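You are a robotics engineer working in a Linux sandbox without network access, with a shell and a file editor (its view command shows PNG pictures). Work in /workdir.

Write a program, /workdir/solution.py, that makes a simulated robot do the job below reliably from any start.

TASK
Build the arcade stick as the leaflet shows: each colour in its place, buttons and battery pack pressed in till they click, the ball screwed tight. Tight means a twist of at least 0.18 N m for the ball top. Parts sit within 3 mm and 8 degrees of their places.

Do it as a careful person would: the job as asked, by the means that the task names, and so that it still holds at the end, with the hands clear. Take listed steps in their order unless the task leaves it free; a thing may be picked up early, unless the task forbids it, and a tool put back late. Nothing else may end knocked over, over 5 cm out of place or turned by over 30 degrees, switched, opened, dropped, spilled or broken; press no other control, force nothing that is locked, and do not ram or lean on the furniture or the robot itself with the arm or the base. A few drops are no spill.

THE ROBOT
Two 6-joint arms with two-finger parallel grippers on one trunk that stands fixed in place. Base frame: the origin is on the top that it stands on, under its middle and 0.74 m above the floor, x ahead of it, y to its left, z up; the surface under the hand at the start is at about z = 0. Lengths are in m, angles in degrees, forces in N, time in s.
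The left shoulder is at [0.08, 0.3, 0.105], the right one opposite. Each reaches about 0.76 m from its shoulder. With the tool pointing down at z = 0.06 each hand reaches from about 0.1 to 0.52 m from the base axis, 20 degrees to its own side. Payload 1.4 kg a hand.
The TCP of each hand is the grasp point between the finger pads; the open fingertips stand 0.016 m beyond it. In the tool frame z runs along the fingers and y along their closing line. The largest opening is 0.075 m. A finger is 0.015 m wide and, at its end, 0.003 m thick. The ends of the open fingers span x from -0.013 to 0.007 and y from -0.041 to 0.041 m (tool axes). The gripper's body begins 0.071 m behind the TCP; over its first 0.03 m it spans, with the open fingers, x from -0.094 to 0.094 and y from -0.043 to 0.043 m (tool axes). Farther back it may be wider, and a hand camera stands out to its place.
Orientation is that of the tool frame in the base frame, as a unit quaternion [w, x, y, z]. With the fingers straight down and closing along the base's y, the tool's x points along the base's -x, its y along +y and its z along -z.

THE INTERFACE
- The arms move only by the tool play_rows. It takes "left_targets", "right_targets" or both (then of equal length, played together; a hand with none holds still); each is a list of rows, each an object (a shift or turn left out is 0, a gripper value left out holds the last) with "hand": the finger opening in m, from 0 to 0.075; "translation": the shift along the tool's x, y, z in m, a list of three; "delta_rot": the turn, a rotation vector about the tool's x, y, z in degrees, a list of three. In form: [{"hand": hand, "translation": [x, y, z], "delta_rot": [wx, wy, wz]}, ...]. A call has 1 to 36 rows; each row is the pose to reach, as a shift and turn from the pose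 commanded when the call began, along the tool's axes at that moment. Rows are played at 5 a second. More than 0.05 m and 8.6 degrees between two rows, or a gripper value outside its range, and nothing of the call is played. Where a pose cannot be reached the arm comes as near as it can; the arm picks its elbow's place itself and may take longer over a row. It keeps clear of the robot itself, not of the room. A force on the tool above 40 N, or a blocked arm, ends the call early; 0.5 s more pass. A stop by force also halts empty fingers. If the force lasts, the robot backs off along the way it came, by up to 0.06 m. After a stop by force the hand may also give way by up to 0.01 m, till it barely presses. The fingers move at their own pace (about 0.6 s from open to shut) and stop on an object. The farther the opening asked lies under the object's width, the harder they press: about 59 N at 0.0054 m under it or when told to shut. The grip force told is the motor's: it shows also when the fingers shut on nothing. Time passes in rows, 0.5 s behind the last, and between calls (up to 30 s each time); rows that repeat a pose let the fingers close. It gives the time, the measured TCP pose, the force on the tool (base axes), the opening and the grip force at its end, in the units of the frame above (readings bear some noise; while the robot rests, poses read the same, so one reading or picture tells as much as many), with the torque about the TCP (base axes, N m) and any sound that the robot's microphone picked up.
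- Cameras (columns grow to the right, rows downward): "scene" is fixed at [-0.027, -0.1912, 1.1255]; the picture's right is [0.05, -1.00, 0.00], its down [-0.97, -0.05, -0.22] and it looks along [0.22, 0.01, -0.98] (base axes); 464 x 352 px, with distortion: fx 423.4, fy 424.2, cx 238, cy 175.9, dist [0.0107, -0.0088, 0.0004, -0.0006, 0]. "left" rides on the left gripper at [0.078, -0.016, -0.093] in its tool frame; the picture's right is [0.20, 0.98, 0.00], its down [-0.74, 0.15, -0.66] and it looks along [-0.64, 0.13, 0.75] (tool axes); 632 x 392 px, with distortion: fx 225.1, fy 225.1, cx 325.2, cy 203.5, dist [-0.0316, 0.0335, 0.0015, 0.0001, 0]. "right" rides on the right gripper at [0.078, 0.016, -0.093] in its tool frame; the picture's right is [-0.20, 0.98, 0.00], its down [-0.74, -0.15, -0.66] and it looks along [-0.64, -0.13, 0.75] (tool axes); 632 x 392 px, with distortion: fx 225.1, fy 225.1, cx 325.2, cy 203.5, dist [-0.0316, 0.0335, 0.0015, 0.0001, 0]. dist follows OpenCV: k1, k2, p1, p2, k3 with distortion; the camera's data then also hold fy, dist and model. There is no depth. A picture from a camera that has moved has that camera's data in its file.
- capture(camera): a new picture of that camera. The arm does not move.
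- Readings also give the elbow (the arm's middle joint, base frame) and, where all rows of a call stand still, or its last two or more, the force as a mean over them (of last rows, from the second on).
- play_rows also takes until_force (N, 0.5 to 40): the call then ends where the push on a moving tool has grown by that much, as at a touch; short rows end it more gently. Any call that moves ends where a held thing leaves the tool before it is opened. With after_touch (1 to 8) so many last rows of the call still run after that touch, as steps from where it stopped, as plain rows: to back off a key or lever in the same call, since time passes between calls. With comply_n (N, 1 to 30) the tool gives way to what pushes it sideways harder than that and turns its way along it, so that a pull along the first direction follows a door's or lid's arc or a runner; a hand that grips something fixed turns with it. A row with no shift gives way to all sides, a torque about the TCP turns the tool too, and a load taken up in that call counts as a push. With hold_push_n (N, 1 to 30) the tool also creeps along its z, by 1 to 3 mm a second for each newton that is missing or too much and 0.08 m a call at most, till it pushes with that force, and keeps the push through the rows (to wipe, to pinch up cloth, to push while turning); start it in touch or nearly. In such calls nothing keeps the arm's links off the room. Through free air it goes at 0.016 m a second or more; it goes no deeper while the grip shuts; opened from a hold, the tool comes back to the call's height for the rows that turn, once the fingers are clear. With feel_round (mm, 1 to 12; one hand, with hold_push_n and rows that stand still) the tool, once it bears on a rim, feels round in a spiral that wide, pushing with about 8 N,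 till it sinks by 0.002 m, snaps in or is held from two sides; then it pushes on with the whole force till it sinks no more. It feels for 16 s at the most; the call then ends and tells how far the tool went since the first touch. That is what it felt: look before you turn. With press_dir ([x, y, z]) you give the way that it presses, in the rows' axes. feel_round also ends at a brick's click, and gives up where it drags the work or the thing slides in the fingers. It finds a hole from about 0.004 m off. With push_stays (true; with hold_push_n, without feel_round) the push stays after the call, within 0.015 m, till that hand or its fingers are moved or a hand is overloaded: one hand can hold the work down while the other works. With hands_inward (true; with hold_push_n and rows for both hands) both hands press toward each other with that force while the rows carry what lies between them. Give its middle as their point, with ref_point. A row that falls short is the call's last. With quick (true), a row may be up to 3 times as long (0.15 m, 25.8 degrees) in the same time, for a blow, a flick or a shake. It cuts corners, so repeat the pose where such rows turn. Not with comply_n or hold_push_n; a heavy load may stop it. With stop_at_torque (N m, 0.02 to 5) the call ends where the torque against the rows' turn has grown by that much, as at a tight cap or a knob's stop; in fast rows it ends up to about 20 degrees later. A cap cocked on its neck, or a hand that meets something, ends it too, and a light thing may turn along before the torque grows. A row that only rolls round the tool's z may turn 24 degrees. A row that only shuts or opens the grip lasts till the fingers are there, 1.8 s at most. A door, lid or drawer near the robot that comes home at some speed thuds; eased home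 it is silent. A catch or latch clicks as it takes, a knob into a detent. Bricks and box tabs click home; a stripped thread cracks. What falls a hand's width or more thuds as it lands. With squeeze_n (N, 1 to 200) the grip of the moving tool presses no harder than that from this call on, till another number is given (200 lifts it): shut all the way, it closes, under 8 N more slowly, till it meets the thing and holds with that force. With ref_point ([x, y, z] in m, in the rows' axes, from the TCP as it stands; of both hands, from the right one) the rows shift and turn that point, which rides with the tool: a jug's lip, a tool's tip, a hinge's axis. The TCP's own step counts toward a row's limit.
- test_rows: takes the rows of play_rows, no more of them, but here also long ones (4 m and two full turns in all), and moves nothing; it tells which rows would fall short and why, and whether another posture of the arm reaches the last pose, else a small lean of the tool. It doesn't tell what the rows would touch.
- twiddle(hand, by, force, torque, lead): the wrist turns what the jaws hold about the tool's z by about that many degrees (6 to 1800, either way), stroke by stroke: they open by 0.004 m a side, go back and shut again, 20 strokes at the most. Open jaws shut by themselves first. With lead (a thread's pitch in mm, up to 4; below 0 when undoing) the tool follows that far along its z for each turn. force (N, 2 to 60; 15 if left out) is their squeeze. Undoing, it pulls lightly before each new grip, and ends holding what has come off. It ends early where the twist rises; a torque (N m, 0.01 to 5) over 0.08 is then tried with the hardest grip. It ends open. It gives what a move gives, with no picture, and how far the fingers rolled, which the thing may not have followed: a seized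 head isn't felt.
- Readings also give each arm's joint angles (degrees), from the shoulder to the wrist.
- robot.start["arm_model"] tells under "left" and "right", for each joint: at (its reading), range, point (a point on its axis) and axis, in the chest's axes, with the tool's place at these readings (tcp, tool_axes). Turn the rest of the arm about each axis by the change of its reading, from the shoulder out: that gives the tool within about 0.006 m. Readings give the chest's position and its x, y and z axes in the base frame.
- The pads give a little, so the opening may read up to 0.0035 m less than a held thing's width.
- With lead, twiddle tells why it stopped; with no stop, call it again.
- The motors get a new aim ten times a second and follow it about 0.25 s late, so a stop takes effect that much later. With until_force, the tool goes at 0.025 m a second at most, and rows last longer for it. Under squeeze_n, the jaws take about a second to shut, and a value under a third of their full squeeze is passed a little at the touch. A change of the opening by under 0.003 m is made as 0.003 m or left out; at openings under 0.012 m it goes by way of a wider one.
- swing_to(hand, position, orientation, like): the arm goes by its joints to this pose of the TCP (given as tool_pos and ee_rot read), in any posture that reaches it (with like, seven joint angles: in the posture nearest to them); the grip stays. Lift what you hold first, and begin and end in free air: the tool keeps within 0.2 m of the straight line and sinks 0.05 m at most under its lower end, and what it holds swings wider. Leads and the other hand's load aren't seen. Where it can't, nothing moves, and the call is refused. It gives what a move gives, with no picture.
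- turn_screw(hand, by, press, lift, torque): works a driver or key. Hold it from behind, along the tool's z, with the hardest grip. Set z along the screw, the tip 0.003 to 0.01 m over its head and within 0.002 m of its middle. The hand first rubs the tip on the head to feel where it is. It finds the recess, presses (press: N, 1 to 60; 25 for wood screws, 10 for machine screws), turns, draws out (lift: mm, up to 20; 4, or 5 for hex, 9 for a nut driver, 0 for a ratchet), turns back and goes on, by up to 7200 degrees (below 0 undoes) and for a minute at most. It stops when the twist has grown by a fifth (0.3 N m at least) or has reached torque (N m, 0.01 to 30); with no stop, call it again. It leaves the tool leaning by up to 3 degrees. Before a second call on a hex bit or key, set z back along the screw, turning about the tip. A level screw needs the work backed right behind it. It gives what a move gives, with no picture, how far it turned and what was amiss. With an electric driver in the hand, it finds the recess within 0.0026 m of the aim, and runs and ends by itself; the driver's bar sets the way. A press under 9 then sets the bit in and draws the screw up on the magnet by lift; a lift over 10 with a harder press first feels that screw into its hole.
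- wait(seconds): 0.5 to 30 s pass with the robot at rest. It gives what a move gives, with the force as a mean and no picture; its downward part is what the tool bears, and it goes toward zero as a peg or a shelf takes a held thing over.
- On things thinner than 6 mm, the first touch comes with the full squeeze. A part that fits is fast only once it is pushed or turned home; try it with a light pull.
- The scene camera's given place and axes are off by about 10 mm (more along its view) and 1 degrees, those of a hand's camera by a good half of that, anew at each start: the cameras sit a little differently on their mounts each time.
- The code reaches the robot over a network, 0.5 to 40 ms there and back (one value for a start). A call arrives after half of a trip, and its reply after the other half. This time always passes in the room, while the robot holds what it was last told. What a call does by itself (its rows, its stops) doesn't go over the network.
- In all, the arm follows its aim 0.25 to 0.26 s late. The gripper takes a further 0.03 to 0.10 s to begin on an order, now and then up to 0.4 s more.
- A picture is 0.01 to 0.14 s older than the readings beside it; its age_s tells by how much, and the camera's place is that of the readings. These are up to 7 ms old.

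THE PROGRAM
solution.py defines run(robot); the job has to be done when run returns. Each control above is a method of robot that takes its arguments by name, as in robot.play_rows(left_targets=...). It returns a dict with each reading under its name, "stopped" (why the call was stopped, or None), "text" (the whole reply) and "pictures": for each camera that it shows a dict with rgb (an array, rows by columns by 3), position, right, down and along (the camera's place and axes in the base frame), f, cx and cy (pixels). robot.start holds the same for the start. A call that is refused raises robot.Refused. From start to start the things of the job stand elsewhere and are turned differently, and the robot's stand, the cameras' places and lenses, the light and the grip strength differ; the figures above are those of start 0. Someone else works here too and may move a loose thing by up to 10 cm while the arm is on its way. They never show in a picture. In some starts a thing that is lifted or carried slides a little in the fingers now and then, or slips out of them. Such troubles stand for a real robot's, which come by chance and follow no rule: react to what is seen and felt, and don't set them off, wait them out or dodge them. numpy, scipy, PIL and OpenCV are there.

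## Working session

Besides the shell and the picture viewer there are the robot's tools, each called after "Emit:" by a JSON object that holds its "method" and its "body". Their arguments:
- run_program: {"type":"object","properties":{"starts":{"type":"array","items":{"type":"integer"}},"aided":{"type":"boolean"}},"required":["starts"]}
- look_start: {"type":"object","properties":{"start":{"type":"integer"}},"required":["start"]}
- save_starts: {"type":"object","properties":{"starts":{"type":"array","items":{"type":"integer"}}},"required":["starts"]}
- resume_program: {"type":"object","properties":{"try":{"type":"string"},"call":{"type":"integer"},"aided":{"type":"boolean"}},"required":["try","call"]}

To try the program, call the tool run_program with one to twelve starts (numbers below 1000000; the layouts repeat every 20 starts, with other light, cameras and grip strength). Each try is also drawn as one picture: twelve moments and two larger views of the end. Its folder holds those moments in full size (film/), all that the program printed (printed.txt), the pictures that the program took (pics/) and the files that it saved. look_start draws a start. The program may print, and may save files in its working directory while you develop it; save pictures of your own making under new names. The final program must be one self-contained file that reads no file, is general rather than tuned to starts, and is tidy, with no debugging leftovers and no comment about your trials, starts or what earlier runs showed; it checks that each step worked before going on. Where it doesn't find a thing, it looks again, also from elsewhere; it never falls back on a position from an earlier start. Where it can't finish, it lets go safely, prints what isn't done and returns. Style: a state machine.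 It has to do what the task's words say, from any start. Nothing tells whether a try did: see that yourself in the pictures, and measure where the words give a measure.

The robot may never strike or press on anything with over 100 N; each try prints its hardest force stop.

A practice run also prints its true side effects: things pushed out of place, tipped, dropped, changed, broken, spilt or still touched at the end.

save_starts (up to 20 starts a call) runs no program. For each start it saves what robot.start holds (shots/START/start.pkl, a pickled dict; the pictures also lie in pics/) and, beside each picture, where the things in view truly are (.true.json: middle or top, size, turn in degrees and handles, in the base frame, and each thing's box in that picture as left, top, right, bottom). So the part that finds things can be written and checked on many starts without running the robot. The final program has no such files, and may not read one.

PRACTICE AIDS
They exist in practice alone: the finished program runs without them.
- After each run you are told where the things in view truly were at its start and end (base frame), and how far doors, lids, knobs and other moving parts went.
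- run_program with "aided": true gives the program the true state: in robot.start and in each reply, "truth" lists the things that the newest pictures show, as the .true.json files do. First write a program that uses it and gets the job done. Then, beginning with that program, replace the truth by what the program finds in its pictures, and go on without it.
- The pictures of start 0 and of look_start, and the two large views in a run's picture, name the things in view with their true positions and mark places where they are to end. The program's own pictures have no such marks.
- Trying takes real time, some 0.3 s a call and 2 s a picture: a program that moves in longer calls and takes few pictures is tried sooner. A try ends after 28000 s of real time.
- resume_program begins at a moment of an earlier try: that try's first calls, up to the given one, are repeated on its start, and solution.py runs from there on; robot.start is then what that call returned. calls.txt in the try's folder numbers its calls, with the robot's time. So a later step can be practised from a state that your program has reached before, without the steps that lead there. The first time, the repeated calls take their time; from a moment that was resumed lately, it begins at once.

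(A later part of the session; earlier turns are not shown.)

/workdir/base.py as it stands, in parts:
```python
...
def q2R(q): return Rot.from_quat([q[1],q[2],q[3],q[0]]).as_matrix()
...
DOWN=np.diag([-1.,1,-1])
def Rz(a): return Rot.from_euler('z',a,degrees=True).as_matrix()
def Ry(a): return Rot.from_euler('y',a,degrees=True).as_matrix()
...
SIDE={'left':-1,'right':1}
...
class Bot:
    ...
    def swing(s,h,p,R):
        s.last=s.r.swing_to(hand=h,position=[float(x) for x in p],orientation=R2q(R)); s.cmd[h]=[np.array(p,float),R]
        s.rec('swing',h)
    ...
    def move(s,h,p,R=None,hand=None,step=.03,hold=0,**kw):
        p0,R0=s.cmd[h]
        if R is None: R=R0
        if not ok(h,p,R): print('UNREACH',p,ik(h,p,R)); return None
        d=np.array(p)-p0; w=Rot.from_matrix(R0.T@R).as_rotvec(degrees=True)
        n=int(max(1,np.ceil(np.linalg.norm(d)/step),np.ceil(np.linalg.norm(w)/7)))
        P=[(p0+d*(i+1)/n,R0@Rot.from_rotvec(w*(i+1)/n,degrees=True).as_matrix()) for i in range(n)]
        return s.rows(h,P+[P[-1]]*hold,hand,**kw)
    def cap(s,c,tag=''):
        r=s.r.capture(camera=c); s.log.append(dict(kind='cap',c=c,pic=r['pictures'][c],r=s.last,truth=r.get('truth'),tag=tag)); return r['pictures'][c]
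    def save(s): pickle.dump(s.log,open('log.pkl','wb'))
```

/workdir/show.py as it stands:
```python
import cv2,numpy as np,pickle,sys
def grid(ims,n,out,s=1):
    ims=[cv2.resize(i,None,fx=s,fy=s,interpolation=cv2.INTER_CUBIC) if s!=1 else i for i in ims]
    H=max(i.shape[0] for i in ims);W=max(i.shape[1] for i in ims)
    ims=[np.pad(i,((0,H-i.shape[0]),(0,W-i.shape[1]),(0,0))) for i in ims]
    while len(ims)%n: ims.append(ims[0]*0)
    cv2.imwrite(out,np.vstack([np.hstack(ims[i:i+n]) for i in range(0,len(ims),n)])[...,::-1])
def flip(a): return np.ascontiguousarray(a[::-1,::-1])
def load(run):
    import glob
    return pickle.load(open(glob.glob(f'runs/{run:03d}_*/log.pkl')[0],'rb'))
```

View /workdir/v/a.png

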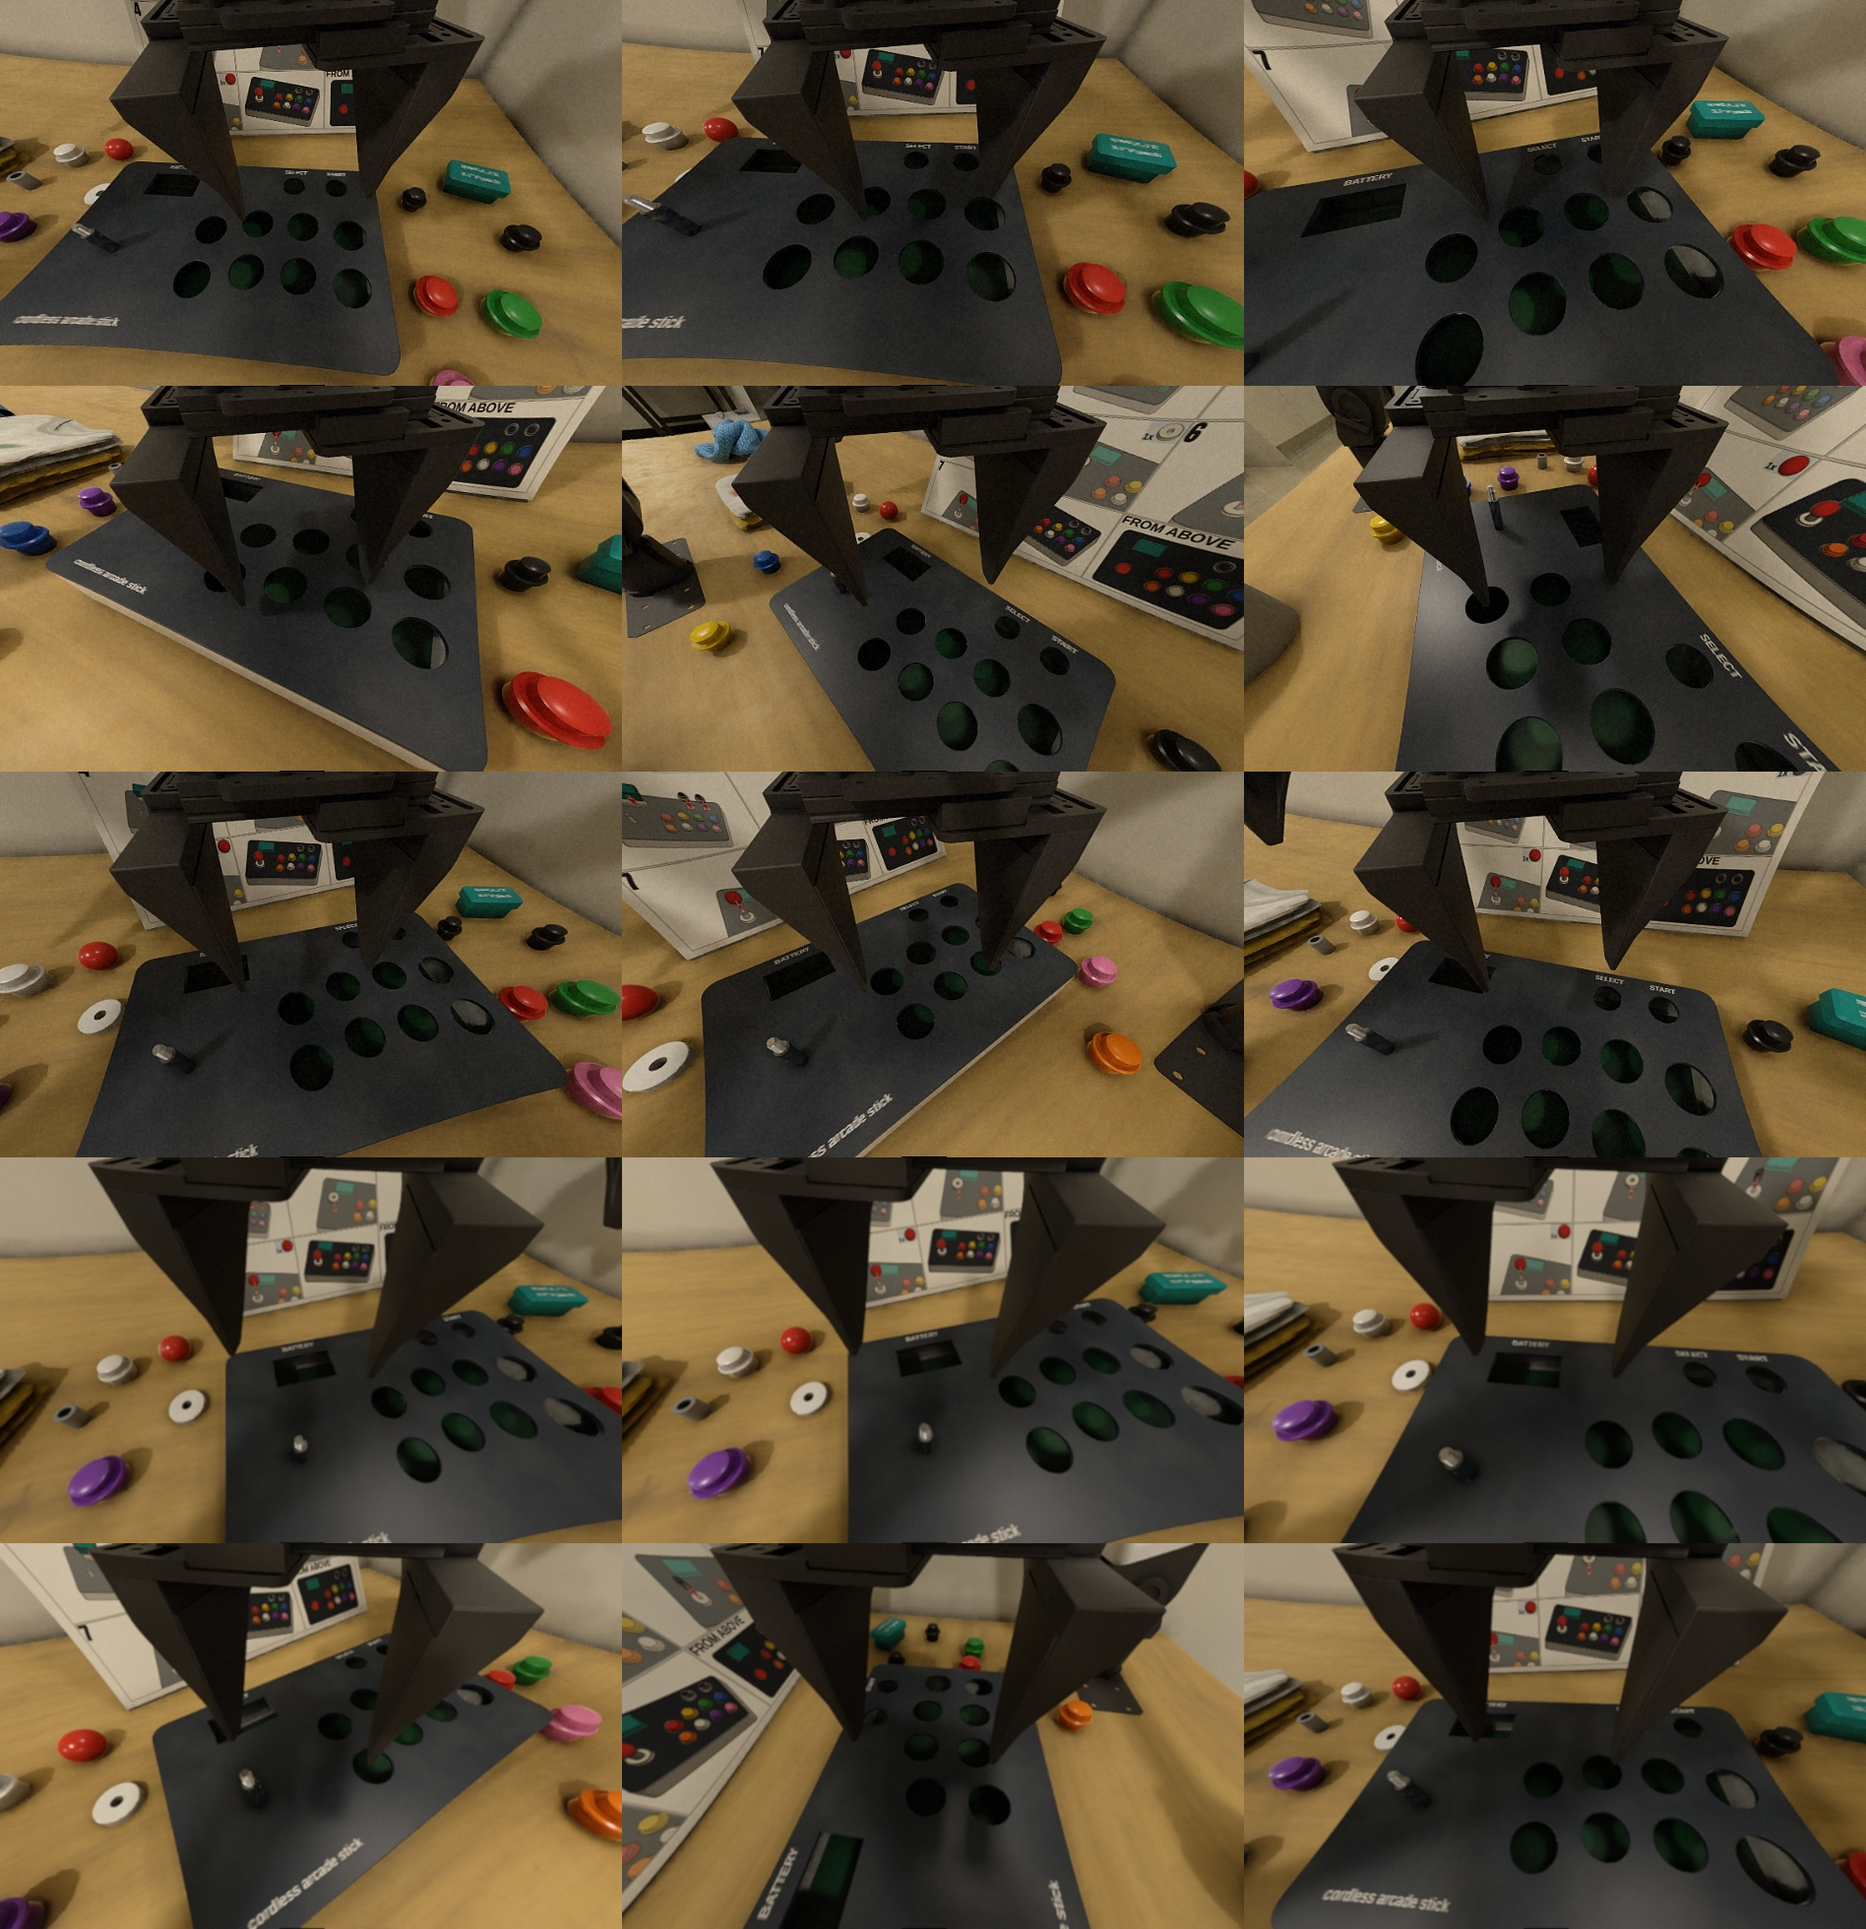

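```bash
cd /workdir && cat > vis0.py <<'EOF'
from base import *
from show import *
from scipy.ndimage import map_coordinates
class Cam:
    def __init__(s,pic):
        s.rgb=pic['rgb']; s.p=np.array(pic['position'],float); R=np.array([pic['right'],pic['down'],pic['along']],float).T
        U,_,V=np.linalg.svd(R); s.R=U@V; s.f=np.array([pic['f'],pic.get('fy',pic['f'])]); s.c=np.array([pic['cx'],pic['cy']]); s.k=np.array(pic['dist'])
    def pix(s,Q):
        x=Q[...,0]/Q[...,2]; y=Q[...,1]/Q[...,2]; r=x*x+y*y; k=s.k; g=1+k[0]*r+k[1]*r*r+k[4]*r**3
        return np.stack([x*g+2*k[2]*x*y+k[3]*(r+2*x*x),y*g+k[2]*(r+2*y*y)+2*k[3]*x*y],-1)*s.f+s.c
    def proj(s,P): return s.pix((P-s.p)@s.R)
    def rect(s,P):
        uv=s.proj(P).astype('f4'); uv[((P-s.p)@s.R)[...,2]<.01]=-9
        return cv2.remap(s.rgb,uv[...,0],uv[...,1],cv2.INTER_CUBIC)
EOF
python3 -c "
from vis0 import *
L=[e for e in load(4) if e['kind']=='cap' and e['tag']=='case']
for i in (0,3,5,7):
  d=pickle.load(open(f'shots/{i}/start.pkl','rb'))
  for h in SIDE:
    p=d['pictures'][h]; c=Cam(p); R=q2R(d[h+'_ee_rot']); print(p['f'],p['fy'],p['cx'],p['cy'],p['dist'],(R.T@(c.p-d[h+'_tool_pos'])).round(4),(R.T@c.R[:,2]).round(3))
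A=Rz(-87); U,V=np.meshgrid(np.arange(-.17,.17,.0004),np.arange(.11,-.11,-.0004))
P=np.stack([U,V,U*0+.048],-1)@A.T+[.263,-.042,0]
out=[]
for i in (0,6,12,14):
    im=Cam(L[i]['pic']).rect(P); im=(255*(im/255)**.6).astype('u1')
    for x in range(25,850,125): im[:,x]=im[:,x]//2+[0,100,100]
    for y in range(25,550,125): im[y]=im[y]//2+[0,100,100]
    out.append(im)
grid(out,2,'v/a.png')
"
```

```text
225.1 225.1 325.2 203.5 [-0.0316  0.0335  0.0015  0.0001  0.    ] [ 0.0767 -0.0162 -0.0946] [-0.644  0.132  0.754]
225.1 225.1 325.2 203.5 [-0.0316  0.0335  0.0015  0.0001  0.    ] [ 0.0777  0.0155 -0.0935] [-0.645 -0.133  0.753]
225.1 225.1 325.2 203.5 [-0.0316  0.0335  0.0015  0.0001  0.    ] [ 0.0779 -0.0154 -0.0941] [-0.643  0.133  0.754]
225.1 225.1 325.2 203.5 [-0.0316  0.0335  0.0015  0.0001  0.    ] [ 0.077   0.0165 -0.0936] [-0.642 -0.133  0.755]
225.1 225.1 325.2 203.5 [-0.0316  0.0335  0.0015  0.0001  0.    ] [ 0.0769 -0.0168 -0.0943] [-0.645  0.133  0.753]
225.1 225.1 325.2 203.5 [-0.0316  0.0335  0.0015  0.0001  0.    ] [ 0.0777  0.0159 -0.0937] [-0.644 -0.133  0.753]
225.1 225.1 325.2 203.5 [-0.0316  0.0335  0.0015  0.0001  0.    ] [ 0.0782 -0.0162 -0.0942] [-0.643  0.136  0.754]
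225.1 225.1 325.2 203.5 [-0.0316  0.0335  0.0015  0.0001  0.    ] [ 0.0775  0.0164 -0.0937] [-0.642 -0.132  0.755]
```

View /workdir/v/a.png

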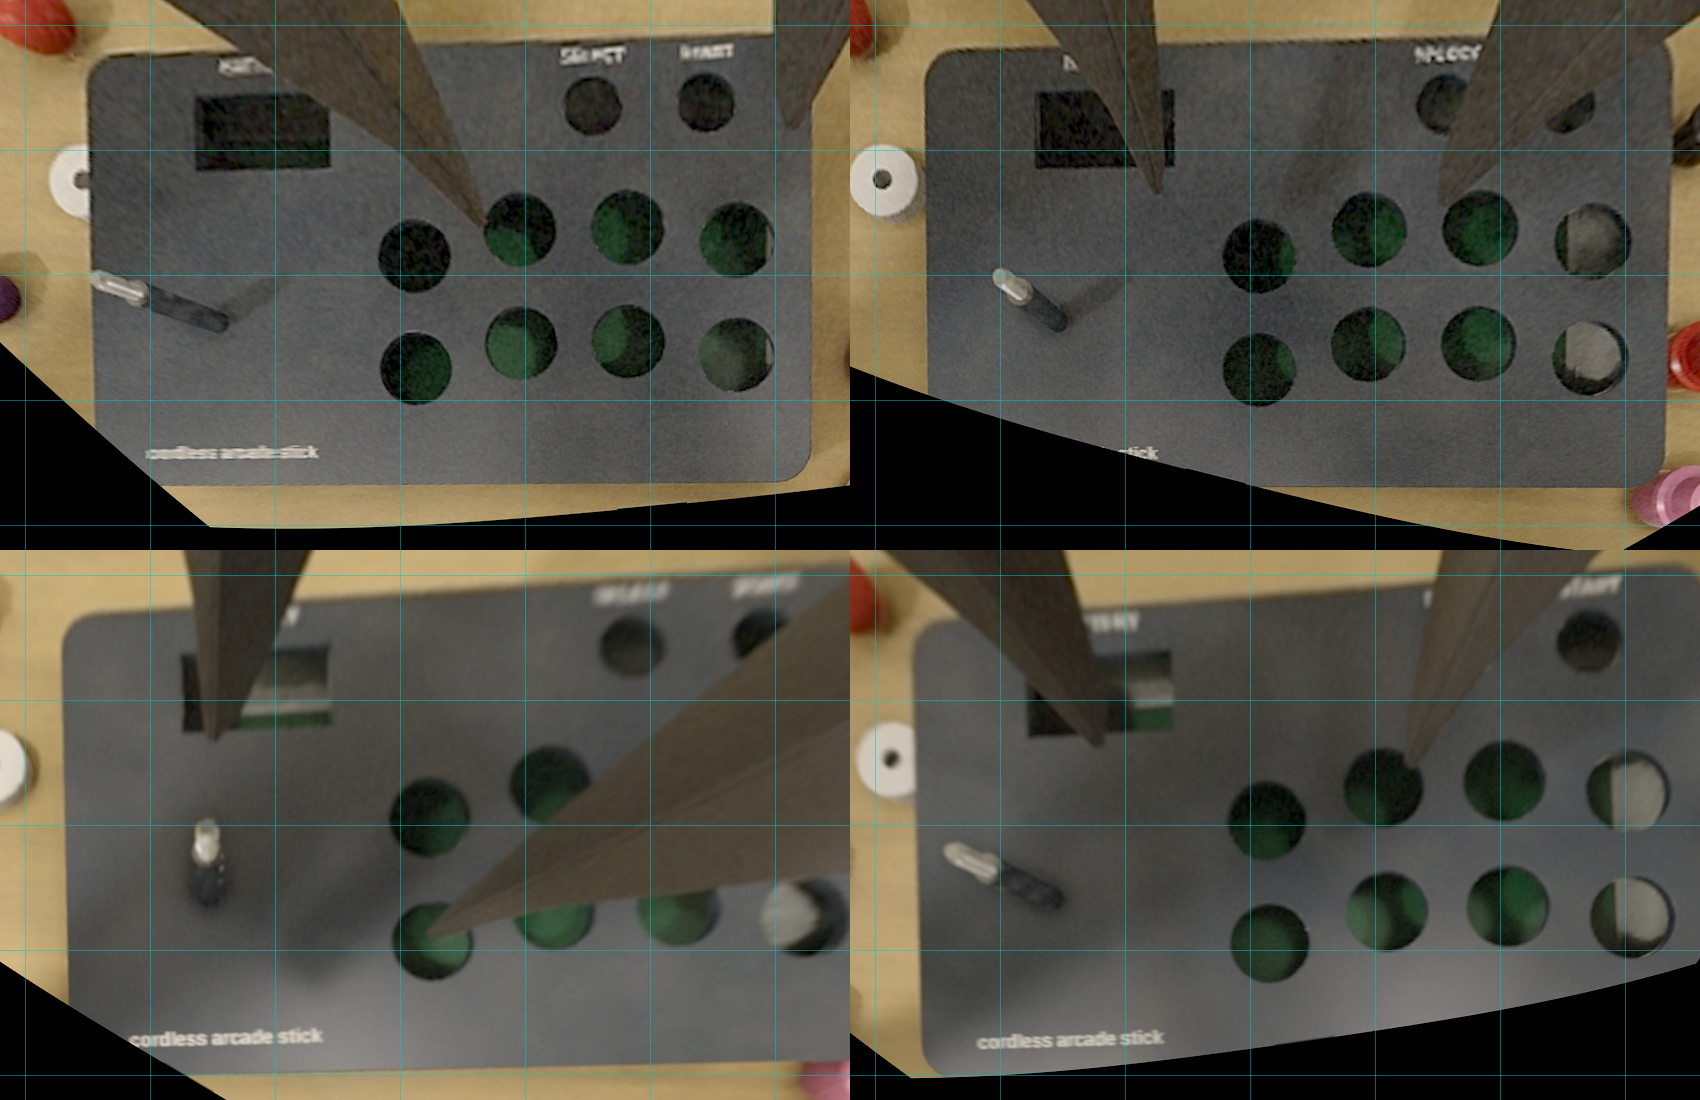

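```bash
cd /workdir && cat > ba1.py <<'EOF'
from vis0 import *
from scipy.optimize import least_squares
from scipy.ndimage import gaussian_filter1d
L=[e for e in load(4) if e['kind']=='cap']
L=[e for e in L if e['c']!='scene']
g0=np.array([-15,3,28.7,13.5,73,13.5,118,8,-15,-44,29,-33.5,73.5,-33.5,118,-39,60,64,106,64,15.2,12,-78,57,28,15.5])
def model(g):
    P=[];N=[];K=[]
    a=np.linspace(0,2*np.pi,24,endpoint=False); n=np.stack([np.cos(a),np.sin(a)],1)
    for i in range(10):
        P.append(g[2*i:2*i+2]+n*g[20 if i<8 else 21]);N.append(n);K+=[i]*24
    for c,hs,m,k,cut in((g[22:24],g[24:26],6,10,3),(np.zeros(2),np.array([150,90]),24,11,16)):
        for ax in(0,1):
            for s in(-1,1):
                t=np.linspace(-1,1,m)*(hs[1-ax]-cut); p=np.zeros((m,2)); p[:,ax]=s*hs[ax]; p[:,1-ax]=t
                nn=np.zeros((m,2)); nn[:,ax]=s; P.append(p+c);N.append(nn);K+=[k]*m
    P=np.vstack(P)/1e3;N=np.vstack(N)
    return np.c_[P,np.zeros(len(P))],np.c_[-N[:,1],N[:,0],np.zeros(len(P))],np.c_[N,np.zeros(len(P))],np.array(K)
FM={'right':np.array([[140,0],[112,100],[140,145],[244,230],[254,226],[222,48],[305,42],[360,72],[362,150],[372,205],[382,203],[470,100],[496,38],[450,0]]),
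    'left':np.array([[88,0],[130,75],[232,204],[244,200],[256,44],[405,20],[405,80],[372,226],[384,226],[440,150],[556,70],[490,0]])}
def xf(x,R0,t0):
    R=Rot.from_rotvec(x[:3]).as_matrix(); return R@R0,R@t0+x[3:]
views=[]
for e in L:
    c=Cam(e['pic']); A=Rz(-87); R0=c.R.T@A; t0=c.R.T@(np.array([.263,-.042,.048])-c.p)
    m=np.zeros(c.rgb.shape[:2],'u1'); cv2.fillPoly(m,[np.array([631,391])-FM[e['c']]],1); m=cv2.dilate(m,np.ones((7,7)))
    views.append(dict(c=c,R0=R0,t0=t0,x=np.zeros(6),m=m,im=np.sqrt(cv2.GaussianBlur(c.rgb.astype('f4'),(0,0),.7)+5),e=e))
def meas(v,g,Lp):
    P,T,N,K=model(g); R,t=xf(v['x'],v['R0'],v['t0']); Q=P@R.T+t; c=v['c']
    uv=c.pix(Q); tt=c.pix(Q+1e-4*T@R.T)-uv; tt/=np.linalg.norm(tt,axis=1)[:,None]; n=np.c_[tt[:,1],-tt[:,0]]
    n*=np.sign(((c.pix(Q+1e-4*N@R.T)-uv)*n).sum(1))[:,None]
    ok=(Q[:,2]>.02)&(uv>3).all(1)&(uv<[628,388]).all(1)&(np.hypot(*(Q[:,:2]/Q[:,2:]).T)<1.75)
    ok[ok]&=v['m'][uv[ok,1].astype(int),uv[ok,0].astype(int)]==0
    d=np.arange(-Lp-2,Lp+2.1,.5); S=uv[:,None,None]+d[None,:,None,None]*n[:,None,None]+np.array([-1.,0,1])[None,None,:,None]*tt[:,None,None]
    S=S.reshape(len(P),-1,2).astype('f4'); pr=cv2.remap(v['im'],S[...,0],S[...,1],cv2.INTER_LINEAR,borderMode=cv2.BORDER_REPLICATE).reshape(len(P),len(d),3,3).mean(2)
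    gr=gaussian_filter1d(pr,1.5,axis=1,order=1); s=np.where((K==11)[:,None],gr[...,0],gr[...,2]*.6+gr[...,0]*.4)[:,4:-4]; d=d[4:-4]
    s=np.maximum(s,0); j=(s*np.exp(-d**2/(2*Lp**2))).argmax(1).clip(1,len(d)-2); i=np.arange(len(P))
    a,b,cc=s[i,j-1],s[i,j],s[i,j+1]; off=d[j]+.5*np.clip((a-cc)/(2*(a-2*b+cc)-1e-9),-1,1)
    ok&=b>.08
    return np.where(ok)[0],(uv+off[:,None]*n)[ok],n[ok]
def res(v,x,P,ob):
    R,t=xf(x,v['R0'],v['t0']); return ((v['c'].pix(P[ob[0]]@R.T+t)-ob[1])*ob[2]).sum(1)
g=g0.copy()
for v in views:
    for Lp in(16,12,8,5,3):
        ob=meas(v,g,Lp); P=model(g)[0]
        v['x']=least_squares(lambda x:np.r_[res(v,x,P,ob),x[:3]/.05,x[3:]/.01],v['x'],loss='cauchy',f_scale=Lp/5).x
V=[v for v in views if v['e']['tag']=='case']
for it in range(2):
    obs=[meas(v,g,3) for v in V]
    def F(z):
        P=model(z[:26])[0]; 
        for v in V: v['c'].f=np.array([225.1,225.1])
        return np.concatenate([res(v,z[26+6*i:32+6*i],P,obs[i]) for i,v in enumerate(V)])
    s=least_squares(F,np.r_[g,np.concatenate([v['x'] for v in V])],loss='cauchy',f_scale=.4,x_scale='jac',max_nfev=25); g=s.x[:26]
    for i,v in enumerate(V): v['x']=s.x[26+6*i:32+6*i]
    print(g.round(2),np.median(abs(s.fun)))
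np.set_printoptions(suppress=True,linewidth=200)
for v in views:
    for Lp in(3,3):
        ob=meas(v,g,Lp); P=model(g)[0]
        s=least_squares(lambda x:res(v,x,P,ob),v['x'],loss='cauchy',f_scale=.4); v['x']=s.x
    R,t=xf(v['x'],v['R0'],v['t0']); Rw=Rz(-87)@R.T; pw=np.array([.263,-.042,.048])-Rw@t; c=v['c']; h=v['e']['c']
    v['Rw']=Rw;v['pw']=pw
    tcp=np.array(v['e']['r'][h+'_tool_pos']); tw=pw+Rw@c.R.T@(tcp-c.p)
    print(h,v['e']['tag'],len(ob[0]),np.median(abs(s.fun)).round(2),tcp,'dcam',((pw-c.p)*1e3).round(1),'dtcp',((tw-tcp)*1e3).round(1),Rot.from_matrix(Rw@c.R.T).as_rotvec(degrees=True).round(2))
pickle.dump((g,[(v['Rw'],v['pw'],v['e']) for v in views]),open('ba1.pkl','wb'))
EOF
python3 ba1.py
```

```text
[-12.05   3.96  32.07  13.91  76.19  13.92 120.31   7.9  -12.08 -42.13
  31.92 -32.17  76.06 -32.14 120.11 -38.05  62.25  63.21 108.36  63.14
  14.82  11.62 -75.27  57.66  28.35  16.7 ] 0.19779646832432649
[-11.9    3.99  32.21  13.94  76.3   13.95 120.36   7.91 -11.95 -42.1
  32.07 -32.15  76.18 -32.11 120.19 -38.01  62.35  63.21 108.44  63.09
  14.82  11.66 -75.18  56.34  28.4   15.38] 0.18454056662666712
right case 324 0.15 [ 0.2593 -0.1246  0.138 ] dcam [-3.8 -0.6  4.2] dtcp [-5.4  1.7  3.2] [ 1.61  1.   -0.3 ]
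right case 282 0.19 [ 0.2629 -0.1214  0.0924] dcam [-3.5 -0.9  4.2] dtcp [-5.2  1.4  3.2] [ 1.58  1.07 -0.24]
right case 273 0.21 [ 0.2868 -0.0929  0.0756] dcam [-3.4  0.3  5. ] dtcp [-4.9  3.   3.3] [ 1.62  0.92 -0.  ]
right case 236 0.17 [ 0.2317 -0.0922  0.0734] dcam [-2.8 -1.7  3.4] dtcp [-5.3 -0.2  2.2] [ 1.13  1.61 -0.34]
right case 306 0.17 [ 0.2638 -0.0622  0.1526] dcam [-3.1 -2.9  2.3] dtcp [-5.2 -1.3  2.2] [ 1.15  1.47 -0.29]
right case 215 0.26 [ 0.2647 -0.0422  0.0836] dcam [-2.4 -5.1  1.5] dtcp [-4.4 -4.5  1.7] [ 0.45  1.65 -0.43]
right case 271 0.12 [ 0.2635 -0.038   0.1154] dcam [-2.4  1.3  4.5] dtcp [-4.1  3.8  2.7] [1.45 1.01 0.01]
right case 261 0.11 [ 0.2235 -0.0427  0.1181] dcam [-0.2  1.6  5.1] dtcp [-2.1  3.3  3.1] [ 1.21  0.96 -0.31]
right case 274 0.2 [ 0.3011 -0.06    0.1218] dcam [-3.7 -1.   3.6] dtcp [-5.4  1.4  2.9] [1.47 1.07 0.01]
left case 298 0.2 [0.2638 0.0384 0.1401] dcam [ 7.6  5.  -7.9] dtcp [ 7.9  6.2 -7.7] [ 1.85 -0.35 -1.34]
left case 284 0.19 [0.2626 0.0395 0.1286] dcam [ 7.1  5.7 -7.2] dtcp [ 7.1  7.4 -7.4] [ 2.1  -0.13 -1.32]
left case 228 0.17 [0.2891 0.0085 0.1124] dcam [ 5.2  4.7 -8.7] dtcp [ 5.8  6.1 -8. ] [ 2.3  -0.05 -1.7 ]
left case 225 0.19 [0.2325 0.0094 0.106 ] dcam [ 8.2  5.3 -7.7] dtcp [ 8.   7.  -8.5] [ 2.   -0.34 -1.41]
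left case 275 0.21 [ 0.2637 -0.0426  0.118 ] dcam [ 8.   1.1 -5.5] dtcp [ 6.5  3.6 -7.8] [ 1.79 -0.21 -1.38]
left case 270 0.21 [ 0.2601 -0.0422  0.1144] dcam [  5.3   5.1 -10.5] dtcp [ 6.2  7.1 -9.4] [ 2.58 -0.21 -1.73]
left case 306 0.27 [ 0.2246 -0.0407  0.1161] dcam [  6.6   7.3 -12.2] dtcp [ 8.1 10.1 -9.8] [ 2.75 -0.24 -1.42]
right step 310 0.16 [ 0.2617 -0.1245  0.12  ] dcam [-3.5 -0.8  4.2] dtcp [-5.1  1.4  3.1] [ 1.57  1.04 -0.29]
right step 310 0.16 [ 0.2619 -0.1245  0.12  ] dcam [-3.7 -0.7  4.1] dtcp [-5.3  1.5  3.1] [ 1.6   0.98 -0.28]
right step 313 0.16 [ 0.2638 -0.1247  0.1191] dcam [-4.4 -0.1  4.1] dtcp [-6.   2.4  3.1] [ 1.61  0.97 -0.07]
right step 314 0.15 [ 0.2654 -0.1241  0.1186] dcam [-4.6 -0.2  4.1] dtcp [-6.2  2.5  3.1] [ 1.62  0.98 -0.  ]
right step 313 0.18 [ 0.2677 -0.1226  0.1192] dcam [-4.5 -0.   4.1] dtcp [-6.1  2.7  3.1] [1.65 0.94 0.02]
right step 312 0.18 [ 0.2712 -0.123   0.1203] dcam [-4.5 -0.1  3.9] dtcp [-6.1  2.7  3. ] [1.68 0.95 0.04]
right step 313 0.16 [ 0.2704 -0.1224  0.1205] dcam [-3.8 -0.6  3.7] dtcp [-5.2  2.   2.8] [ 1.67  0.9  -0.12]
right step 313 0.16 [ 0.2705 -0.1224  0.1206] dcam [-3.8 -0.5  3.6] dtcp [-5.3  2.1  2.8] [ 1.65  0.93 -0.1 ]
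right step 312 0.18 [ 0.2701 -0.1219  0.1206] dcam [-3.4 -0.9  3.6] dtcp [-4.9  1.5  2.7] [ 1.65  0.95 -0.2 ]
right step 311 0.18 [ 0.2678 -0.1228  0.1183] dcam [-3.3 -0.9  4. ] dtcp [-5.   1.4  2.9] [ 1.62  1.09 -0.26]
right step 310 0.18 [ 0.266  -0.1229  0.1174] dcam [-3.2 -0.9  3.9] dtcp [-4.8  1.4  2.8] [ 1.57  1.04 -0.27]
right step 308 0.17 [ 0.2628 -0.1224  0.1168] dcam [-3.5 -0.9  3.9] dtcp [-5.2  1.3  2.8] [ 1.55  1.09 -0.3 ]
right step 308 0.18 [ 0.2617 -0.1219  0.1179] dcam [-3.3 -0.9  4. ] dtcp [-5.   1.3  3. ] [ 1.56  1.05 -0.29]
right step 308 0.18 [ 0.262  -0.1222  0.1178] dcam [-3.7 -0.7  4. ] dtcp [-5.3  1.6  3. ] [ 1.6   1.01 -0.23]
right step 309 0.17 [ 0.2621 -0.1223  0.1179] dcam [-3.7 -0.6  4. ] dtcp [-5.4  1.8  2.9] [ 1.59  1.02 -0.18]
right step 310 0.16 [ 0.2618 -0.1218  0.1179] dcam [-3.5 -0.9  3.9] dtcp [-5.1  1.4  2.9] [ 1.61  1.   -0.28]
right step 310 0.17 [ 0.2624 -0.1202  0.1193] dcam [-3.4 -0.7  3.9] dtcp [-4.9  1.7  3. ] [ 1.64  0.93 -0.25]
right step 309 0.17 [ 0.2618 -0.118   0.1195] dcam [-3.5 -0.8  4.1] dtcp [-5.   1.5  3.2] [ 1.6   0.98 -0.26]
right step 309 0.16 [ 0.2623 -0.1164  0.1195] dcam [-3.5 -1.2  4.1] dtcp [-5.1  1.1  3.1] [ 1.62  0.99 -0.26]
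right step 308 0.15 [ 0.262  -0.114   0.1195] dcam [-3.4 -0.9  4.1] dtcp [-5.   1.3  3.1] [ 1.61  1.01 -0.25]
right step 308 0.15 [ 0.2624 -0.1143  0.1195] dcam [-3.6 -0.8  4.2] dtcp [-5.3  1.6  3.2] [ 1.59  1.03 -0.17]
right step 308 0.15 [ 0.2629 -0.1152  0.1196] dcam [-4.4 -0.1  3.9] dtcp [-6.1  2.5  2.9] [ 1.61  1.01 -0.02]
right step 308 0.14 [ 0.2631 -0.1156  0.1196] dcam [-4.6  0.1  3.9] dtcp [-6.2  2.8  2.9] [1.6  0.99 0.02]
right step 307 0.15 [ 0.2638 -0.1162  0.1196] dcam [-4.3  0.2  4.1] dtcp [-5.9  2.7  3.1] [1.57 1.   0.  ]
right step 307 0.16 [ 0.2644 -0.1183  0.1192] dcam [-4.6  0.   3.9] dtcp [-6.3  2.7  2.9] [1.58 1.03 0.01]
right step 307 0.19 [ 0.2643 -0.1201  0.1182] dcam [-4.6  0.1  3.7] dtcp [-6.2  2.6  2.7] [ 1.57  1.   -0.01]
right step 308 0.19 [ 0.2631 -0.1229  0.1177] dcam [-4.2  0.   4.1] dtcp [-6.   2.6  3. ] [ 1.56  1.07 -0.02]
right step 308 0.18 [ 0.2629 -0.1227  0.1177] dcam [-4.1 -0.1  4.2] dtcp [-5.8  2.4  3.1] [ 1.55  1.05 -0.07]
right step 308 0.18 [ 0.2625 -0.1221  0.1176] dcam [-3.8 -0.5  4.1] dtcp [-5.5  1.9  3.1] [ 1.57  1.02 -0.15]
right step 307 0.16 [ 0.2626 -0.1223  0.118 ] dcam [-3.5 -0.3  3.9] dtcp [-5.   2.2  2.9] [ 1.66  0.96 -0.17]
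right step 311 0.17 [ 0.263  -0.1221  0.119 ] dcam [-3.8 -0.   3.5] dtcp [-5.2  2.6  2.6] [ 1.66  0.9  -0.14]
right step 311 0.18 [ 0.2625 -0.1219  0.1205] dcam [-3.6 -0.2  3.5] dtcp [-5.1  2.3  2.6] [ 1.68  0.94 -0.2 ]
right step 312 0.14 [ 0.2631 -0.1219  0.1228] dcam [-3.5 -0.2  3.8] dtcp [-5.   2.4  2.9] [ 1.68  0.94 -0.17]
right step 317 0.19 [ 0.2634 -0.1214  0.1248] dcam [-3.6 -0.5  3.6] dtcp [-5.   2.   2.8] [ 1.67  0.88 -0.19]
right step 315 0.18 [ 0.2637 -0.1213  0.1247] dcam [-3.7 -0.4  4. ] dtcp [-5.2  2.   3. ] [ 1.61  0.97 -0.19]
right step 317 0.17 [ 0.2637 -0.1209  0.1246] dcam [-3.7 -0.8  4.1] dtcp [-5.3  1.5  3. ] [ 1.57  1.   -0.21]
right step 310 0.17 [ 0.2627 -0.1215  0.1233] dcam [-3.9 -0.7  4.1] dtcp [-5.6  1.5  3. ] [ 1.55  1.05 -0.22]
right step 310 0.17 [ 0.2624 -0.1219  0.1215] dcam [-3.7 -0.5  4.3] dtcp [-5.4  1.7  3.2] [ 1.54  1.07 -0.24]
right step 311 0.17 [ 0.2626 -0.122   0.12  ] dcam [-3.8 -0.5  4.2] dtcp [-5.5  1.8  3.1] [ 1.53  1.05 -0.18]
right step 308 0.17 [ 0.2627 -0.1221  0.1186] dcam [-4.  -0.4  4.4] dtcp [-5.7  2.   3.2] [ 1.56  1.09 -0.15]
right step 308 0.18 [ 0.2632 -0.1222  0.1173] dcam [-4.  -0.3  4.1] dtcp [-5.7  2.1  3. ] [ 1.56  1.08 -0.15]
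right step 308 0.15 [ 0.2629 -0.1221  0.1173] dcam [-3.8 -0.3  3.9] dtcp [-5.5  2.   2.9] [ 1.54  1.04 -0.19]
right step 308 0.19 [ 0.2629 -0.1223  0.1174] dcam [-3.8 -0.1  3.9] dtcp [-5.5  2.3  2.9] [ 1.58  1.02 -0.16]
```

```bash
cd /workdir && cat > e2.py <<'EOF'
def run(robot):
    b=Bot(robot); T={t['name']:t for t in robot.start['truth']}
    try:
        b.swing('right',[.36,-.295,.14],DOWN); b.swing('left',[.36,.295,.14],DOWN)
        b.move('left',[.40,.2,.14],Ry(-30)@DOWN);b.move('right',[.36,-.38,.14],Rz(-20)@Ry(-30)@DOWN)
        for o in (0,.015,.03,.045,.06,.075):
            for h in SIDE:
                b.move(h,b.cmd[h][0],hand=o,hold=4); b.cap(h,'finger')
        b.move('right',[.36,-.3,.14],Ry(-30)@DOWN)
        for h,names in(('left',['white arcade button','lever sleeve','dust cover','ball top']),('right',['battery pack','small black button'])):
            for n in names:
                c=np.array(T[n]['centre']); d=c[:2]-[.06,-.3*SIDE[h]]; az=np.degrees(np.arctan2(d[1],d[0]))
                for tilt,z,fw in((42,.075,-.0),(20,.07,.02),(0,.07,.02)):
                    p=np.r_[c[:2]+fw*d/np.linalg.norm(d),z]
                    if b.move(h,p,Rz(az)@Ry(-tilt)@DOWN,hold=1): b.cap(h,n)
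            b.move(h,[.3,-.3*SIDE[h],.14],DOWN)
        b.move('left',[.30,.08,.17],Rz(-50)@Ry(-50)@DOWN)
        b.move('right',[.36,-.1,.15],Rz(30)@DOWN,hand=.034,hold=3); b.cap('left','grip')
        b.move('right',[.36,-.1,.15],Rz(-50)@DOWN,hand=.034,hold=3); b.cap('left','grip')
    finally: b.save()
EOF
cat base.py e2.py > solution.py
```

```text
(no output)
```

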